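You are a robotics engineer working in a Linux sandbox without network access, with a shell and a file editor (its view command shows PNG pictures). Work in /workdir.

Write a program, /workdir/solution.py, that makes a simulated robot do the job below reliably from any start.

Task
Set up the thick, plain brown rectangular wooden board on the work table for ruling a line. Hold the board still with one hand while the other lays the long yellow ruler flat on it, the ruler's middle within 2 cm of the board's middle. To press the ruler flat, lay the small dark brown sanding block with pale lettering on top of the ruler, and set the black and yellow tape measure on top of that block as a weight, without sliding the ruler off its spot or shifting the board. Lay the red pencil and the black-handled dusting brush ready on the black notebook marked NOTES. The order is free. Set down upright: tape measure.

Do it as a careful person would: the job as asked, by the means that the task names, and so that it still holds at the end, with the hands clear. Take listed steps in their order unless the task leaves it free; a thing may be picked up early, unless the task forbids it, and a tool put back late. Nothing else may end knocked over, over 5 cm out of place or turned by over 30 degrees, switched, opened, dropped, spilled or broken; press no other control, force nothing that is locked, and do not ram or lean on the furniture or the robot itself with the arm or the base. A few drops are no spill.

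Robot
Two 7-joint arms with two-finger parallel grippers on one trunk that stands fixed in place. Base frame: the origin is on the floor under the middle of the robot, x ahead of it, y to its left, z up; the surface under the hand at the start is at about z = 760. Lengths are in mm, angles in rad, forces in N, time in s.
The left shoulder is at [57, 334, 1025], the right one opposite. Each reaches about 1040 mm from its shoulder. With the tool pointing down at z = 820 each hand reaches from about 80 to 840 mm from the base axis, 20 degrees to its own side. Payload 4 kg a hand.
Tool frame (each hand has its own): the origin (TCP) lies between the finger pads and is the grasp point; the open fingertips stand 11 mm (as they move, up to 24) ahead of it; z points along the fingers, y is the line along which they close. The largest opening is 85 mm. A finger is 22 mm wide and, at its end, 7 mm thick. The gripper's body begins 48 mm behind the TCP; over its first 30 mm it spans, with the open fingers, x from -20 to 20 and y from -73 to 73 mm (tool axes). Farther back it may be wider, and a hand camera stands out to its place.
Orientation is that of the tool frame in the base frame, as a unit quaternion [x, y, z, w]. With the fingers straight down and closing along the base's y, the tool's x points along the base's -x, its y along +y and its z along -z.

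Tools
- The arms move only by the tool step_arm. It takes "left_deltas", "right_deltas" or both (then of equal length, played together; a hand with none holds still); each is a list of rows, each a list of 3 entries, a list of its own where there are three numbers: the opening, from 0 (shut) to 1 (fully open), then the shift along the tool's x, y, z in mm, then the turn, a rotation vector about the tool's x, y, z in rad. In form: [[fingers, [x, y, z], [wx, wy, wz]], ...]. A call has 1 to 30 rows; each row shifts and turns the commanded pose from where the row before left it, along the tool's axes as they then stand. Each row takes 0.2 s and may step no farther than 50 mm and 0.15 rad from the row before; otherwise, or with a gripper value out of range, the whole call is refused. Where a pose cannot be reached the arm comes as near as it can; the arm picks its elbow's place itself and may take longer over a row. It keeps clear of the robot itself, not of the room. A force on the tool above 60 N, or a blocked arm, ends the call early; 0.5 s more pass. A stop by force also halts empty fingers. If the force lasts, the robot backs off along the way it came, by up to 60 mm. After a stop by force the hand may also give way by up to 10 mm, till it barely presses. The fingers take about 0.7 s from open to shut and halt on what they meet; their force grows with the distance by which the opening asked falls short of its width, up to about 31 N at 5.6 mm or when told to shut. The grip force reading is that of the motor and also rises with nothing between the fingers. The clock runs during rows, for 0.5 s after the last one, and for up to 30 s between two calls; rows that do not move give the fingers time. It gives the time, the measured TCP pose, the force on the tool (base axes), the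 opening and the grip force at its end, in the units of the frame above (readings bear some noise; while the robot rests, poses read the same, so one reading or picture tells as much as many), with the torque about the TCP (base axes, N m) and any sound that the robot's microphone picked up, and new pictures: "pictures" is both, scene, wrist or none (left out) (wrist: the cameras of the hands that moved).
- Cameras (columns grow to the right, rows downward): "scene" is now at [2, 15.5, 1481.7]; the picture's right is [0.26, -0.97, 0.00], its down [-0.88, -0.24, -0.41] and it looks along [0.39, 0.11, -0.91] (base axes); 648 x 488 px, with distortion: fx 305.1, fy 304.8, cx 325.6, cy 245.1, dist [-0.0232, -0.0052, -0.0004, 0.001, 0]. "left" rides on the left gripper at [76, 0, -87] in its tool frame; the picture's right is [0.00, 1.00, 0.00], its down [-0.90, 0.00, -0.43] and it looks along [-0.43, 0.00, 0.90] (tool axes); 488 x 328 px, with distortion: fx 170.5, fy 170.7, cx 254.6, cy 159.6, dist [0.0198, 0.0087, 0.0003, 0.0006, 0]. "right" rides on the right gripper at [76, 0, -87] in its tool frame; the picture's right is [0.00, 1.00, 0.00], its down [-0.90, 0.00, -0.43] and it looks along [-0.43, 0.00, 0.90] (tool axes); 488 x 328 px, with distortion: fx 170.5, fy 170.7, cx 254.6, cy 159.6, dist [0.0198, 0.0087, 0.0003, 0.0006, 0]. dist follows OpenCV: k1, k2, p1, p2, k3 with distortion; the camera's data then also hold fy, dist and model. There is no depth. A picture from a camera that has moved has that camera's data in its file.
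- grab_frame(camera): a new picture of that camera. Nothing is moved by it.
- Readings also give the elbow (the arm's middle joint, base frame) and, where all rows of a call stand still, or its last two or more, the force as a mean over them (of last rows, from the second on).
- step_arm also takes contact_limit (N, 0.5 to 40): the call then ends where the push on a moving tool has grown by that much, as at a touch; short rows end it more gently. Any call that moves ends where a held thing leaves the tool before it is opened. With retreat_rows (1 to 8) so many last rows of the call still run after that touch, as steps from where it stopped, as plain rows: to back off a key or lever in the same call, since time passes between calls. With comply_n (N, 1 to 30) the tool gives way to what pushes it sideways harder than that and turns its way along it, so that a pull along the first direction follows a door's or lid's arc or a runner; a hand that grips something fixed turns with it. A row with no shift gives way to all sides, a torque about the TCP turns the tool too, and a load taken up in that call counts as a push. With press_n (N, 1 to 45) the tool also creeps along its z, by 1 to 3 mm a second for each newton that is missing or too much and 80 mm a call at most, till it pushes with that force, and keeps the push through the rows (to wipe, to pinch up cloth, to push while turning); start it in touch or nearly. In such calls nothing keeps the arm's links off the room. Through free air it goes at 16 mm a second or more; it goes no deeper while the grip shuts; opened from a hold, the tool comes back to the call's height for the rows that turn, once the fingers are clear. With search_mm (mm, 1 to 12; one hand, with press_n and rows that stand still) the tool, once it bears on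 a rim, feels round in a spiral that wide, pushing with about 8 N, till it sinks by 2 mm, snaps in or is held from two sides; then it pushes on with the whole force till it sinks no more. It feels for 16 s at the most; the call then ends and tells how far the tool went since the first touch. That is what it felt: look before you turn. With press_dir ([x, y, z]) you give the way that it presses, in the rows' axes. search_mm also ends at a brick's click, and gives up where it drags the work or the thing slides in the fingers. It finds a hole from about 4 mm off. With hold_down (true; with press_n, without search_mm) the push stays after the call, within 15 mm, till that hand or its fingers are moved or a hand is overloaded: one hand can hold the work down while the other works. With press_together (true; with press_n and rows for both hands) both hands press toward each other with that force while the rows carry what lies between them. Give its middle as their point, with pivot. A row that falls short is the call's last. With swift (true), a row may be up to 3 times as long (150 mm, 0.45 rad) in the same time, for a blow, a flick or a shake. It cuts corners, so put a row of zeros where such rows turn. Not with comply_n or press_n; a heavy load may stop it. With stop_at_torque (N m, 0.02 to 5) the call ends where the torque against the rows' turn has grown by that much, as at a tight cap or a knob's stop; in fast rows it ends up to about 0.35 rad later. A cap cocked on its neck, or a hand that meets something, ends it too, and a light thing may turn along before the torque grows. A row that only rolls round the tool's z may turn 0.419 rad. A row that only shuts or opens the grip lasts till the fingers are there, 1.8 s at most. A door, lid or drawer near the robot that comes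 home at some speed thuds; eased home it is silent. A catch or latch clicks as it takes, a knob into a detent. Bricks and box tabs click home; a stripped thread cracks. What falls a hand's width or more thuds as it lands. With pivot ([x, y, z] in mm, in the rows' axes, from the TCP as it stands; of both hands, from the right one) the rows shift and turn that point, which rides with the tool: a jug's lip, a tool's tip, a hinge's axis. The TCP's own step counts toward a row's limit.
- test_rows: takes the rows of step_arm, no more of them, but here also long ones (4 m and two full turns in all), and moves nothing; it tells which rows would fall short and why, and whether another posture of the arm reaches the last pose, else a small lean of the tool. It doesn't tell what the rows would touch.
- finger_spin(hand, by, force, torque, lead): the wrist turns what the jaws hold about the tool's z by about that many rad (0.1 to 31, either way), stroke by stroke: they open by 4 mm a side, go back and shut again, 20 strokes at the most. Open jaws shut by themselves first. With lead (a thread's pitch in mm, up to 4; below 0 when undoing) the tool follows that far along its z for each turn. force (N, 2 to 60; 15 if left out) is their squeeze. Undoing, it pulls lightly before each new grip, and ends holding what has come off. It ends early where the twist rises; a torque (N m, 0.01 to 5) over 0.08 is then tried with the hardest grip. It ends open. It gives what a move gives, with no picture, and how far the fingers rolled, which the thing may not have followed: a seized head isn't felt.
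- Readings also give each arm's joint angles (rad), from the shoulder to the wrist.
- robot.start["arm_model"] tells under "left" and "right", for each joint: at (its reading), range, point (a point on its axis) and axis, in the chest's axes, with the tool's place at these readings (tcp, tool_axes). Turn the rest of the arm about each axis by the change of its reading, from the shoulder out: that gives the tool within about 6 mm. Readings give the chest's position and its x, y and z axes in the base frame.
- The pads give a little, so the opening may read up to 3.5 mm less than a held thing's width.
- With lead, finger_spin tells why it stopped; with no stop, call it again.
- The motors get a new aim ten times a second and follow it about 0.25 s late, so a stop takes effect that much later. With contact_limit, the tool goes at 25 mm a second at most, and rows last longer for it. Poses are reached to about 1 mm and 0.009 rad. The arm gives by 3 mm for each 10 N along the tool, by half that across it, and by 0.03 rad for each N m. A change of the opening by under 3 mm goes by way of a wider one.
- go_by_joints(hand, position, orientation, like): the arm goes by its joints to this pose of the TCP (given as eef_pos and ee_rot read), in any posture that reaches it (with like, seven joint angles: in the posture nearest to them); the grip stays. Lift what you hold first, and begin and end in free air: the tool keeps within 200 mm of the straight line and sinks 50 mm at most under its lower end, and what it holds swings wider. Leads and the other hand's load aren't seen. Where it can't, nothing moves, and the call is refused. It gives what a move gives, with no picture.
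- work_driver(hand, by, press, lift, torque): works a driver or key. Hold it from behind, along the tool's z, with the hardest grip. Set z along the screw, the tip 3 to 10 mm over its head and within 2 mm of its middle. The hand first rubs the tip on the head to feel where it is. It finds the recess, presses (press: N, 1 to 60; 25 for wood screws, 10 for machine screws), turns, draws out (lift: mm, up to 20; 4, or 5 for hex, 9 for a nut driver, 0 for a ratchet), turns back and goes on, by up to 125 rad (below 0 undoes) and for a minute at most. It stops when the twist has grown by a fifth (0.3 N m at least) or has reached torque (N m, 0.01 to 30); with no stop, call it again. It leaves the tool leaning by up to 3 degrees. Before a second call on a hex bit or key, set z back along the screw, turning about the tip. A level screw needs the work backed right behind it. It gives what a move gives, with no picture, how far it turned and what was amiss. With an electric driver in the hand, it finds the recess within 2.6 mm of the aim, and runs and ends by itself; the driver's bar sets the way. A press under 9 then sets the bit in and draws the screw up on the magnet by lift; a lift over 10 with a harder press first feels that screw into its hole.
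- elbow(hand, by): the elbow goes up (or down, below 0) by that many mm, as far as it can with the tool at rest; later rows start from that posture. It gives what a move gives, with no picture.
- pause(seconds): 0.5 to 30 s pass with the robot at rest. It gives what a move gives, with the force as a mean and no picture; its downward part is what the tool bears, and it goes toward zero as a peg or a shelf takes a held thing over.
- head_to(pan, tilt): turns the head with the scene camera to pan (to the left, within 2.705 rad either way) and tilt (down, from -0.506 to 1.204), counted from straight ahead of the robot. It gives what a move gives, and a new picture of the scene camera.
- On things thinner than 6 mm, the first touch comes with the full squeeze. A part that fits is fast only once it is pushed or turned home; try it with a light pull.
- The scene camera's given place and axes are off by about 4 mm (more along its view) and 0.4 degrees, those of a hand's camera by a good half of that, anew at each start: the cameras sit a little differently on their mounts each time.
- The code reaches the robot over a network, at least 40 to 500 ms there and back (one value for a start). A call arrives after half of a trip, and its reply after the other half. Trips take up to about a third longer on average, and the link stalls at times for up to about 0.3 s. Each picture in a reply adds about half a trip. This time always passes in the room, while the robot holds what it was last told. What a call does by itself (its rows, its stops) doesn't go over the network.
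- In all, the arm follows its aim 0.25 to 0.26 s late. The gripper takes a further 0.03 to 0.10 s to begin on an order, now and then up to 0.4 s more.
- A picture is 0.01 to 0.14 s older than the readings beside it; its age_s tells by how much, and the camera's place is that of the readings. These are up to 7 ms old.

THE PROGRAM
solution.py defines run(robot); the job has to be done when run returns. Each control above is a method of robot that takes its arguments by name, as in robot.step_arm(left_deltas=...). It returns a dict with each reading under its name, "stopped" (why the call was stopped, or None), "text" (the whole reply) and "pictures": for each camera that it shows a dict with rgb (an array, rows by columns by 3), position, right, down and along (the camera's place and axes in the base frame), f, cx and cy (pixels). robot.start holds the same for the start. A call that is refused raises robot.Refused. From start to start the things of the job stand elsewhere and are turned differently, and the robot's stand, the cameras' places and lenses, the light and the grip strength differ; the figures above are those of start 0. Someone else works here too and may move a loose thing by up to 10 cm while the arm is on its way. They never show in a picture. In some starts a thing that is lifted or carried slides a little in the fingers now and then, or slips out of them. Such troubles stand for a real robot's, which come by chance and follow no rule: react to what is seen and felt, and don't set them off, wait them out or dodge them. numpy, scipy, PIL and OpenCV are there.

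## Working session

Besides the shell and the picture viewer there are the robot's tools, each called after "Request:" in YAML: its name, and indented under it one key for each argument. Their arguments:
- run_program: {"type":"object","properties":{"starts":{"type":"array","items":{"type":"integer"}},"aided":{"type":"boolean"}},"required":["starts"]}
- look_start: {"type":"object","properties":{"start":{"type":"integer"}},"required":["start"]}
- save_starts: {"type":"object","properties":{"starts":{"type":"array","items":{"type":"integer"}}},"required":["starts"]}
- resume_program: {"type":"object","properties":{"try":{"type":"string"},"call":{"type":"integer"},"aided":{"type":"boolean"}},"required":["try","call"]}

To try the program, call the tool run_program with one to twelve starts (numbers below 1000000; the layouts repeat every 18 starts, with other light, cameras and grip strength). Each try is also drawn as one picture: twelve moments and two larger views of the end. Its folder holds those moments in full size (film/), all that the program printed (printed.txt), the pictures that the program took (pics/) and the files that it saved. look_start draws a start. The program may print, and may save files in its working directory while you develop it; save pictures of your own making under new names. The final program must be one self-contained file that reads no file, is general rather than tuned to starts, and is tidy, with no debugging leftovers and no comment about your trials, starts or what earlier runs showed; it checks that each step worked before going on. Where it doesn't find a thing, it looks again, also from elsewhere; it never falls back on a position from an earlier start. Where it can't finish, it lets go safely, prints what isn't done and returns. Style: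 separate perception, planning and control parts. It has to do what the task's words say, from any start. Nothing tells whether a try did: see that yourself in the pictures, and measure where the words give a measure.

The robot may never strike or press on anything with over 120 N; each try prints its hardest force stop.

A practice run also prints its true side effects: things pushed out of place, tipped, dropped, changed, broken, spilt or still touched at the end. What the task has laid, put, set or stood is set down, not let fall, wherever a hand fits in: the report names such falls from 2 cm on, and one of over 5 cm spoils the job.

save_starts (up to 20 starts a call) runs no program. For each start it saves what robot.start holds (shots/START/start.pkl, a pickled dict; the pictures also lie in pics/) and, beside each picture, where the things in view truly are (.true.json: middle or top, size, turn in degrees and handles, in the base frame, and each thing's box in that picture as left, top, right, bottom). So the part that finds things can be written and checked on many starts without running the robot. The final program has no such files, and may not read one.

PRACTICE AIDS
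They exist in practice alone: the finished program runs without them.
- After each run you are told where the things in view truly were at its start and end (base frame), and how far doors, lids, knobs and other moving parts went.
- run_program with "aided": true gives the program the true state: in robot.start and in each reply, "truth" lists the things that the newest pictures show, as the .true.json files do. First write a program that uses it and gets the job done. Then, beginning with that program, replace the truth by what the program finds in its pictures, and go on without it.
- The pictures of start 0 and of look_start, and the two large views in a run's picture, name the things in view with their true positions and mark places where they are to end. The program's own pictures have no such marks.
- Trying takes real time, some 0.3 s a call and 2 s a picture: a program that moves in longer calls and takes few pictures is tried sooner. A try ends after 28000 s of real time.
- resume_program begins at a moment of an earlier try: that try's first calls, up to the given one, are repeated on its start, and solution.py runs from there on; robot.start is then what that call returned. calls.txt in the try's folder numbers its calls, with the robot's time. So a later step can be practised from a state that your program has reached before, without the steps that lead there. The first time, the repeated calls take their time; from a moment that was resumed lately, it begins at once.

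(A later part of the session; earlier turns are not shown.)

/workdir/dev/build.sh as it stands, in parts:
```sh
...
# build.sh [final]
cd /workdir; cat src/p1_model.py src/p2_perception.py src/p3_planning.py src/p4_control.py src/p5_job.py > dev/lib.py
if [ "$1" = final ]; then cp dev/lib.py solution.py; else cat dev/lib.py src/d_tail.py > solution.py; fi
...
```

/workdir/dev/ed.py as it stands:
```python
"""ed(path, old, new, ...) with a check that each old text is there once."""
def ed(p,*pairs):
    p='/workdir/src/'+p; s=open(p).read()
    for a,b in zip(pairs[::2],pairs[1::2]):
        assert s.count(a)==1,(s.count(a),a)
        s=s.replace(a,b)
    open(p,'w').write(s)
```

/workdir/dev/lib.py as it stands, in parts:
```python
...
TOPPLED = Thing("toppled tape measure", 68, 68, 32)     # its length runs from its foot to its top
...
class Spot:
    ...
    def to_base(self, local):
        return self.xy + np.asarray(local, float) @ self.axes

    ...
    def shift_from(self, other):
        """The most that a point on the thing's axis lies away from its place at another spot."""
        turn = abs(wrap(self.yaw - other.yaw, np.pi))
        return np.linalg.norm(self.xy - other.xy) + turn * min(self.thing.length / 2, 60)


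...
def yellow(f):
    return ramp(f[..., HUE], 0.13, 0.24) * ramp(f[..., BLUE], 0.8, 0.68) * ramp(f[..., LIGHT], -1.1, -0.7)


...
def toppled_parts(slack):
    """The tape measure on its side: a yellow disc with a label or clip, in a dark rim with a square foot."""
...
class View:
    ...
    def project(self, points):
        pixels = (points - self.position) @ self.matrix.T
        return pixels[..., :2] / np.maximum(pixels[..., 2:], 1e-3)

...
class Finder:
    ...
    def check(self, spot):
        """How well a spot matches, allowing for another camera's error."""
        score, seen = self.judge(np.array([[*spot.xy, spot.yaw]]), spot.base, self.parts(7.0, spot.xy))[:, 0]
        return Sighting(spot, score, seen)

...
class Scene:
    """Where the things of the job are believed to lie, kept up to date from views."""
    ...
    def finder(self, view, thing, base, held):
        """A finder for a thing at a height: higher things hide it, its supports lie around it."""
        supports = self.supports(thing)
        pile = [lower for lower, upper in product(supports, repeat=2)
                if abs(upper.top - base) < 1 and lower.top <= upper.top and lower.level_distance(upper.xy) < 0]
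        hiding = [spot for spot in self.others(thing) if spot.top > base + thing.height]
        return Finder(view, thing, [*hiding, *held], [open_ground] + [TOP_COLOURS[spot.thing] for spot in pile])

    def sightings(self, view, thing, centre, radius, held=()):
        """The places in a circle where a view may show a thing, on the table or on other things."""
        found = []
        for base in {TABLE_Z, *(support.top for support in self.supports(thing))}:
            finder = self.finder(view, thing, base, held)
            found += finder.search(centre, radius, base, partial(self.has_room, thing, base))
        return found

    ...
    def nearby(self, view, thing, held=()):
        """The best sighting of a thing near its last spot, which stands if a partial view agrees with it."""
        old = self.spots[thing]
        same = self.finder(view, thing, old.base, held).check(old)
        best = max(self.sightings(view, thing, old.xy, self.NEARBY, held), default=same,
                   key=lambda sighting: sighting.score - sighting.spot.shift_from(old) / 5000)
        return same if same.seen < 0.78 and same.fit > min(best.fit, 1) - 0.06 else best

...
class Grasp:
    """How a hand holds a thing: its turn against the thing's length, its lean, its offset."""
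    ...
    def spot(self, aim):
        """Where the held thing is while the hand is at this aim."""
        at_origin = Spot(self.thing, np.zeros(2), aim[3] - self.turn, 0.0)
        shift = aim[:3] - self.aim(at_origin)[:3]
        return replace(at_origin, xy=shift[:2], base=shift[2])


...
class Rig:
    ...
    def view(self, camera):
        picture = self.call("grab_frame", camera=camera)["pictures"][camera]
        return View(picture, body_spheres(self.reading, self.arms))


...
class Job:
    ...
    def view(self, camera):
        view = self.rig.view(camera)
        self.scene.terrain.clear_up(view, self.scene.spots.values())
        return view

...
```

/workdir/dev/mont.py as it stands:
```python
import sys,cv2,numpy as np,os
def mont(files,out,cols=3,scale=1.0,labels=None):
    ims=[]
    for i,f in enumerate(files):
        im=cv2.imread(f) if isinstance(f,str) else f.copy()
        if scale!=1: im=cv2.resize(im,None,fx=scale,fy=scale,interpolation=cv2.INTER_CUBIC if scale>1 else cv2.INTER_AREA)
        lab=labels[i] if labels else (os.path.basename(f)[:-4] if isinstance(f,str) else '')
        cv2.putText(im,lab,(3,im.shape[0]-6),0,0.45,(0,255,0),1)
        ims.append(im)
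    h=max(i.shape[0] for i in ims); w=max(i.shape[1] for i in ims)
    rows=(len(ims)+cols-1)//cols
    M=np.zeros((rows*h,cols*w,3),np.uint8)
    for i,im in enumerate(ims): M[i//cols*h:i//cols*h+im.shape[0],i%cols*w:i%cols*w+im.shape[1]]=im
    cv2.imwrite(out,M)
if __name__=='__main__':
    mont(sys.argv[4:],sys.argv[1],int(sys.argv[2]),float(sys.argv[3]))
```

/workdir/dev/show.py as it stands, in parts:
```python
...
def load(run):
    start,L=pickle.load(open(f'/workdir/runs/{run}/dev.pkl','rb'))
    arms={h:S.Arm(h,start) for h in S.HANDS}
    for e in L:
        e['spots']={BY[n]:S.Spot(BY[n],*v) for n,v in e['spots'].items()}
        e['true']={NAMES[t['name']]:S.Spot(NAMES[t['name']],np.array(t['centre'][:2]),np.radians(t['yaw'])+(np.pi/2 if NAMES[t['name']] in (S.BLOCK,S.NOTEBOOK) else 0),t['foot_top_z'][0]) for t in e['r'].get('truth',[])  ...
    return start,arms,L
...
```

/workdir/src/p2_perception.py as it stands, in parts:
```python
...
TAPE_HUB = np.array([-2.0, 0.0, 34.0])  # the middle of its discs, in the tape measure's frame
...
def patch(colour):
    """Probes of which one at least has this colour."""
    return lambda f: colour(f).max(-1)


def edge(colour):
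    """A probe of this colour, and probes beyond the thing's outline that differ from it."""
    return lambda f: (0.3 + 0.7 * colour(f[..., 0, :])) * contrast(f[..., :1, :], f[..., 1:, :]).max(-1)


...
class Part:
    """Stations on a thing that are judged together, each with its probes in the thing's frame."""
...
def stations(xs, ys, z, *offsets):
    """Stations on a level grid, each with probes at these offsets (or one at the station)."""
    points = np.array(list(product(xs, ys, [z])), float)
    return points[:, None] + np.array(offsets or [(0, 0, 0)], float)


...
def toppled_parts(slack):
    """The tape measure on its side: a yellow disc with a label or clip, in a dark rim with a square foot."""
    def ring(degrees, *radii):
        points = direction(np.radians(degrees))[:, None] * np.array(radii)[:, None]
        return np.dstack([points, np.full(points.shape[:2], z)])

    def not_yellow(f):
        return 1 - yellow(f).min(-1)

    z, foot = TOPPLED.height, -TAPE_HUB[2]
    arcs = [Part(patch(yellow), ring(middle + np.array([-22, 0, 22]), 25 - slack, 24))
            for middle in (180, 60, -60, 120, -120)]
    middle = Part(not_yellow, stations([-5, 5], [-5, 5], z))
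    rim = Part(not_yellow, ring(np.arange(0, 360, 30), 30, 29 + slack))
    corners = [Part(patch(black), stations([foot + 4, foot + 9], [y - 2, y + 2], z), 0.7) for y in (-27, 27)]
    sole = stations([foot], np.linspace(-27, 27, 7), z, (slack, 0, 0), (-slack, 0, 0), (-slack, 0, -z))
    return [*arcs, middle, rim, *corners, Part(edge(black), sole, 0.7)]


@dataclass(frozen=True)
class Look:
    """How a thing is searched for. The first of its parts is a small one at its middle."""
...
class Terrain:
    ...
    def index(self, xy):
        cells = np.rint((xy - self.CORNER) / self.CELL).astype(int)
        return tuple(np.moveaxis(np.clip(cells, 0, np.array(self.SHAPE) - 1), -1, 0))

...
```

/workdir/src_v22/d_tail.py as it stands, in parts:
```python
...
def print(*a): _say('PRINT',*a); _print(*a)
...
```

```bash
cd /workdir && python3 - <<'E'
import sys; sys.path[:0]=['dev']
from ed import ed
ed('p2_perception.py','''ring(middle + np.array([-22, 0, 22]), 25 - slack, 24))
            for middle in (180, 60, -60, 120, -120)]''','''ring(middle + np.array([-12, 12]), 25 - slack, 24), 2.0)
            for middle in (180, 135, -135, 90, -90, 45, -45)]''')
E
dev/build.sh; python3 dev/ev_topple.py lying 026_start202 026_start208; python3 dev/ev_topple.py up '026_start20[0134567]' '021*' > /tmp/up.txt; wc -l /tmp/up.txt; sort -k7,7r /tmp/up.txt | head -12
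```

```text
026_start202:16  tilt  90 up 0.87/1.00 lying 0.99/0.99 fit 1.00 [-2.4  5.4] -92 760.0 0.8s
026_start202:17  tilt  90 up 0.83/1.00 lying 1.00/1.00 fit 1.00 [-2.1  1.5] -90 760.0 1.0s
026_start202:18  tilt  90 up 0.85/1.00 lying 0.85/1.00 fit 0.85 [ 4.4 -0.3] -87 760.0 1.2s
026_start202:19  tilt  90 up 0.78/1.00 lying 1.00/1.00 fit 1.00 [-0.4  3.2] -87 760.0 1.0s
026_start202:20  tilt  90 up 0.84/1.00 lying 1.00/1.00 fit 1.00 [-1.5  1.1] -88 760.0 1.0s
026_start202:21  tilt  90 up 0.85/1.00 lying 0.82/0.99 fit 0.82 [6.1 0.2] -83 760.0 1.1s
026_start202:22  tilt  90 up 0.78/1.00 lying 1.00/1.00 fit 1.00 [-0.6  3.1] -88 760.0 0.9s
026_start202:23  tilt  90 up 0.84/1.00 lying 1.00/1.00 fit 1.00 [-1.7  1.1] -89 760.0 1.0s
026_start202:24  tilt  90 up 0.82/1.00 lying 0.99/0.98 fit 1.00 [-2.4  2.8] -90 760.0 1.1s
026_start202:25  tilt  90 up 0.79/1.00 lying 1.00/1.00 fit 1.00 [-0.4  3. ] -87 760.0 0.9s
026_start208:26  tilt  94 up 0.94/1.00 lying 0.97/1.00 fit 0.97 [-2.7 -1.4] 92 790.0 1.3s
026_start208:28  tilt  94 up 0.67/0.89 lying 0.75/0.78 fit 0.86 [-53.6  49.7] -177 760.0 1.5s
026_start208:30  tilt  94 up 0.76/1.00 lying 0.98/1.00 fit 0.98 [-5.1 -1.8] 87 790.0 1.3s
026_start208:31  tilt  94 up 0.83/1.00 lying 0.99/1.00 fit 0.99 [-4.2 -1. ] 91 790.0 1.3s
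026_start208:32  tilt  94 up 0.72/1.00 lying 0.97/1.00 fit 0.97 [-6.  -4.1] 93 790.0 1.4s
026_start208:33  tilt  94 up 0.73/1.00 lying 0.92/1.00 fit 0.92 [-4.6 -3.2] 99 790.0 1.4s
026_start208:35  tilt  94 up 0.74/1.00 lying 0.97/1.00 fit 0.97 [-6.8 -4.6] 92 790.0 1.4s
026_start208:36  tilt  94 up 0.73/1.00 lying 0.89/1.00 fit 0.89 [-5.4 -4. ] 87 790.0 1.4s
026_start208:37  tilt  94 up 0.74/1.00 lying 0.97/1.00 fit 0.97 [-6.5 -4.6] 92 790.0 1.3s
026_start208:38  tilt  94 up 0.72/1.00 lying 0.89/1.00 fit 0.89 [-5.8 -3.7] 94 790.0 1.5s
95 /tmp/up.txt
026_start203:24  tilt   1 up 0.96/1.00 lying 0.85/1.00 fit 0.85 [-7.7 11. ] -125 806.0 1.4s
026_start204:24  tilt   0 up 0.96/1.00 lying 0.85/1.00 fit 0.85 [-10.   -6.7] 147 806.0 1.4s
021_start106:24  tilt   1 up 0.93/1.00 lying 0.84/1.00 fit 0.84 [-12.9   6.7] -149 806.0 1.3s
021_start108:37  tilt   0 up 0.93/1.00 lying 0.84/1.00 fit 0.84 [-8.9  8.4] -123 806.0 1.4s
021_start113:11  tilt   1 up 0.93/1.00 lying 0.84/1.00 fit 0.84 [-4.2  4.1] -166 760.0 0.9s
021_start113:24  tilt   0 up 0.97/1.00 lying 0.84/1.00 fit 0.84 [-13.8  -5.3] 148 806.0 1.4s
026_start207:61  tilt   0 up 0.97/1.00 lying 0.84/1.00 fit 0.84 [-1.4  0.3] 168 806.0 1.6s
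026_start201:18  tilt   1 up 0.88/0.98 lying 0.84/0.99 fit 0.85 [7.2 0.7] -168 760.0 1.2s
021_start121:21  tilt   0 up 0.98/1.00 lying 0.83/1.00 fit 0.83 [-8. 11.] -124 806.0 1.6s
021_start106:21  tilt   1 up 0.90/1.00 lying 0.82/1.00 fit 0.82 [-5.4 -1.5] -168 760.0 0.7s
021_start114:28  tilt   1 up 0.98/1.00 lying 0.82/1.00 fit 0.82 [-9.1 10.6] -126 806.0 1.4s
026_start205:26  tilt   1 up 0.90/1.00 lying 0.82/1.00 fit 0.82 [-6.8  1.3] -170 760.0 0.8s
```

```bash
cd /workdir && cat > /tmp/v.py <<'E'
import sys; sys.path[:0]=['/workdir/dev']
import lib as S, show, numpy as np, cv2
from mont import mont
ims=[]
for a in sys.argv[1:]:
    run,i=a.split(':'); start,arms,L=show.load(run); e=L[int(i)]; v=show.view(e,arms)
    sc=S.Scene(); sc.spots=dict(e['spots'])
    b=max(sc.sightings(v,S.TOPPLED,sc.spots[S.TAPE].xy,150),key=lambda s:s.score).spot
    p=v.project(np.array([*b.xy,b.top])); r=60*v.focal_length/((np.array([*b.xy,b.top])-v.position)@v.matrix[2]); k=150/r
    M=np.array([[k,0,150-p[0]*k],[0,k,150-p[1]*k]])
    im=cv2.warpAffine(e['r']['pictures'][e['camera']]['rgb'][...,::-1].copy(),M,(300,300),flags=cv2.INTER_CUBIC)
    y=cv2.cvtColor(cv2.warpAffine(np.uint8(np.nan_to_num(S.yellow(v.features),nan=0.3)*255),M,(300,300)),cv2.COLOR_GRAY2BGR)
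    for part in S.toppled_parts(2.5)[:7]:
        q=part.probes.reshape(-1,3); q=np.column_stack([b.to_base(q[:,:2]),q[:,2]+b.base])
        for u in v.project(q)@M[:,:2].T+M[:,2]:
            cv2.circle(im,tuple(int(x) for x in u),2,(255,0,0),-1); cv2.circle(y,tuple(int(x) for x in u),2,(255,0,0),-1)
    ims+=[im,y]
mont(ims,'/workdir/view/a.png',4,1)
E
python3 /tmp/v.py 026_start203:24 021_start113:11 026_start201:18 026_start202:21
```

```text
(no output)
```

View /workdir/view/a.png

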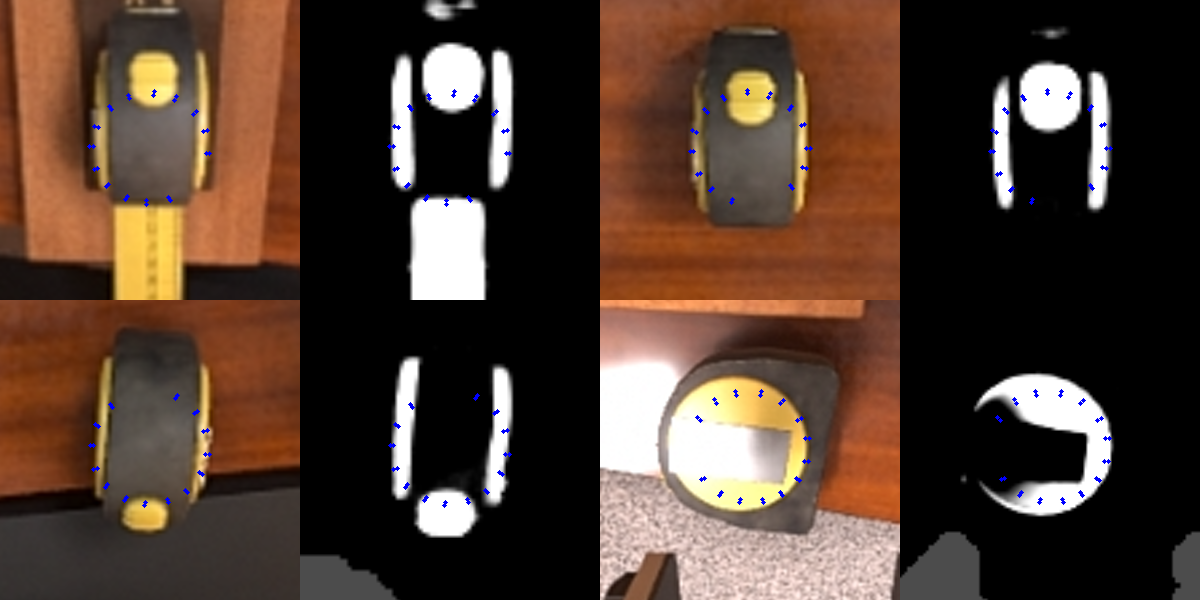

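```bash
cd /workdir && python3 - <<'E'
import sys; sys.path[:0]=['dev']
from ed import ed
s=open('src/p2_perception.py').read()
a=s.index('    z, foot = TOPPLED.height'); b=s.index('@dataclass(frozen=True)\nclass Look:')
s=s[:a]+'''    z, foot = TOPPLED.height, -TAPE_HUB[2]
    arcs = [Part(patch(yellow), ring(middle + np.array([-12, 12]), 25 - slack, 24))
            for middle in (180, 135, -135, 90, -90, 45, -45)]
    corners = [Part(patch(black), stations([foot + 3, foot + 10], [y - 2, y + 2], z), 2.0) for y in (-27, 27)]
    sole = stations([foot], np.linspace(-27, 27, 7), z, (slack, 0, 0), (-slack, 0, 0), (-slack, 0, -z))
    return [*arcs, *corners, Part(edge(black), sole, 1.5), Part(not_yellow, stations([-5, 5], [-5, 5], z)),
            Part(not_yellow, ring(np.arange(0, 360, 30), 30, 29 + slack))]


'''+s[b:]
open('src/p2_perception.py','w').write(s)
E
dev/build.sh; python3 dev/ev_topple.py lying 026_start202 026_start208; python3 dev/ev_topple.py up '026_start20[0134567]' '021*' > /tmp/up.txt; wc -l /tmp/up.txt; sort -k7,7r /tmp/up.txt | head -8
```

```text
026_start202:16  tilt  90 up 0.87/1.00 lying 0.99/0.99 fit 1.00 [-3.6  5. ] -95 760.0 1.0s
026_start202:17  tilt  90 up 0.83/1.00 lying 1.00/1.00 fit 1.00 [-2.3  1.5] -90 760.0 1.2s
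026_start202:18  tilt  90 up 0.85/1.00 lying 0.89/1.00 fit 0.89 [2.4 0.2] -89 760.0 1.5s
026_start202:19  tilt  90 up 0.78/1.00 lying 1.00/1.00 fit 1.00 [-1.2  3.1] -88 760.0 1.4s
026_start202:20  tilt  90 up 0.84/1.00 lying 1.00/1.00 fit 1.00 [-1.8  1.1] -89 760.0 1.3s
026_start202:21  tilt  90 up 0.85/1.00 lying 0.86/1.00 fit 0.86 [ 2.9 -1.7] -90 760.0 1.4s
026_start202:22  tilt  90 up 0.78/1.00 lying 1.00/1.00 fit 1.00 [-1.3  3.1] -89 760.0 1.5s
026_start202:23  tilt  90 up 0.84/1.00 lying 1.00/1.00 fit 1.00 [-2.   1.2] -89 760.0 1.2s
026_start202:24  tilt  90 up 0.82/1.00 lying 0.99/0.98 fit 1.01 [-2.4  2.8] -90 760.0 1.4s
026_start202:25  tilt  90 up 0.79/1.00 lying 1.00/1.00 fit 1.00 [-1.2  2.8] -89 760.0 1.3s
026_start208:26  tilt  94 up 0.94/1.00 lying 0.96/1.00 fit 0.96 [-2.9 -0.9] 91 790.0 1.7s
026_start208:28  tilt  94 up 0.67/0.89 lying 0.71/0.62 fit 0.95 [-71.3   7.9] 148 760.0 2.0s
026_start208:30  tilt  94 up 0.76/1.00 lying 0.97/1.00 fit 0.97 [-5.5 -1.8] 87 790.0 1.7s
026_start208:31  tilt  94 up 0.83/1.00 lying 0.99/1.00 fit 0.99 [-4.8 -1. ] 91 790.0 1.7s
026_start208:32  tilt  94 up 0.72/1.00 lying 0.94/1.00 fit 0.94 [-6.  -3.6] 91 790.0 1.6s
026_start208:33  tilt  94 up 0.73/1.00 lying 0.92/1.00 fit 0.92 [-4.5 -4.6] 81 790.0 1.7s
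026_start208:35  tilt  94 up 0.74/1.00 lying 0.96/1.00 fit 0.96 [-7.5 -4. ] 91 790.0 1.7s
026_start208:36  tilt  94 up 0.73/1.00 lying 0.92/1.00 fit 0.92 [-4.5 -4.8] 78 790.0 1.7s
026_start208:37  tilt  94 up 0.74/1.00 lying 0.95/1.00 fit 0.95 [-7.3 -3.8] 91 790.0 1.7s
026_start208:38  tilt  94 up 0.72/1.00 lying 0.92/1.00 fit 0.92 [-4.6 -5.3] 77 790.0 1.7s
95 /tmp/up.txt
026_start201:18  tilt   1 up 0.88/0.98 lying 0.85/0.99 fit 0.85 [6.8 0.8] -168 760.0 1.2s
026_start201:19  tilt   1 up 0.90/0.95 lying 0.79/0.95 fit 0.82 [12.8  1.6] 178 760.0 1.4s
021_start114:13  tilt   1 up 0.99/1.00 lying 0.75/1.00 fit 0.75 [-4.1  1.6] -150 760.0 1.0s
021_start114:12  tilt   1 up 0.96/1.00 lying 0.74/1.00 fit 0.74 [-4.7  3.8] -156 760.0 0.9s
021_start121:19  tilt   1 up 0.96/1.00 lying 0.72/0.98 fit 0.72 [-4.9 -4.1] 151 760.0 1.6s
021_start113:22  tilt   1 up 0.93/1.00 lying 0.71/1.00 fit 0.71 [-3.7  6.9] -156 760.0 0.9s
021_start114:11  tilt   1 up 0.96/1.00 lying 0.71/1.00 fit 0.71 [-5.4  3.1] -157 760.0 0.9s
021_start121:18  tilt   1 up 0.93/1.00 lying 0.71/1.00 fit 0.71 [-2.2 -5.5] 157 760.0 1.4s
```

```bash
cd /workdir && cat > dev/ev_block.py <<'E'
import sys,glob,os; sys.path[:0]=['/workdir/dev']
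import lib as S, show, numpy as np
from scipy.spatial.transform import Rotation as R
np.set_printoptions(suppress=True,linewidth=220,precision=1)
for d in sorted(sum([glob.glob('/workdir/runs/'+g) for g in sys.argv[1:]],[])):
    if not os.path.exists(d+'/dev.pkl'): continue
    start,arms,L=show.load(os.path.basename(d))
    for i,e in enumerate(L):
        h=e.get('held')
        if not(h and h['thing']=='tape measure' and e['camera']==h['hand']): continue
        r=e['r']; hand=h['hand']; ax=R.from_quat(r[hand+'_ee_rot']).as_matrix()
        hd,ro,ti=R.from_matrix(ax*[-1,1,-1]).as_euler('ZXY')
        s=S.Grasp(**{**h,'thing':S.TAPE}).spot(np.array([*r[hand+'_eef_pos'],hd,-ti,ro]))
        v=show.view(e,arms); sc=S.Scene(); sc.spots=dict(e['spots']); old=sc.spots[S.BLOCK]
        same=sc.finder(v,S.BLOCK,old.base,[s]).check(old); n=sc.nearby(v,S.BLOCK,[s])
        print(f"{os.path.basename(d)}:{i:<3} same {same.fit:.2f}/{same.seen:.2f} near {n.fit:.2f}/{n.seen:.2f} shift {n.spot.shift_from(old):.0f} z{n.spot.base:.0f} true {e['true'][S.BLOCK].shift_from(old):.0f}")
E
python3 dev/ev_block.py '017*' '019*' '021*' '026*'
```

```text
017_start1:21  same 1.14/0.35 near 1.14/0.35 shift 0 z793 true 3
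017_start3:33  same 1.14/0.35 near 1.14/0.35 shift 0 z793 true 6
017_start4:27  same 1.14/0.36 near 1.14/0.36 shift 0 z793 true 3
017_start5:24  same 1.15/0.35 near 1.15/0.35 shift 0 z793 true 3
017_start6:20  same 1.15/0.35 near 1.15/0.35 shift 0 z793 true 4
017_start9:21  same 1.15/0.35 near 1.15/0.35 shift 0 z793 true 2
019_start10:20  same 0.95/0.35 near 0.95/0.35 shift 0 z793 true 1
019_start11:20  same 1.14/0.35 near 1.14/0.35 shift 0 z793 true 3
019_start3:23  same 1.14/0.35 near 1.14/0.35 shift 0 z793 true 6
019_start4:26  same 1.15/0.35 near 1.15/0.35 shift 0 z793 true 3
021_start106:23  same 1.15/0.35 near 1.15/0.35 shift 0 z793 true 4
021_start108:36  same 1.15/0.35 near 1.15/0.35 shift 0 z793 true 1
021_start110:23  same 1.13/0.35 near 1.13/0.35 shift 0 z793 true 5
021_start113:23  same 1.15/0.35 near 1.15/0.35 shift 0 z793 true 4
021_start114:27  same 1.12/0.35 near 1.12/0.35 shift 0 z793 true 2
021_start116:23  same 1.15/0.35 near 1.15/0.35 shift 0 z793 true 2
021_start121:20  same 1.15/0.35 near 1.15/0.35 shift 0 z793 true 3
021_start122:23  same 1.15/0.35 near 1.15/0.35 shift 0 z793 true 3
026_start200:23  same 1.11/0.35 near 1.11/0.35 shift 0 z793 true 6
026_start201:20  same 1.15/0.35 near 1.15/0.35 shift 0 z793 true 2
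026_start203:23  same 1.15/0.35 near 1.15/0.35 shift 0 z793 true 1
026_start204:23  same 1.14/0.35 near 1.14/0.35 shift 0 z793 true 3
026_start205:28  same 0.34/0.35 near 1.09/0.59 shift 40 z793 true 40
026_start205:62  same 1.15/0.35 near 1.15/0.35 shift 0 z793 true 3
026_start206:26  same 1.14/0.35 near 1.14/0.35 shift 0 z793 true 4
026_start207:60  same 1.10/0.35 near 1.10/0.35 shift 0 z793 true 3
026_start208:25  same 0.35/0.35 near 0.83/0.54 shift 46 z790 true 48
```

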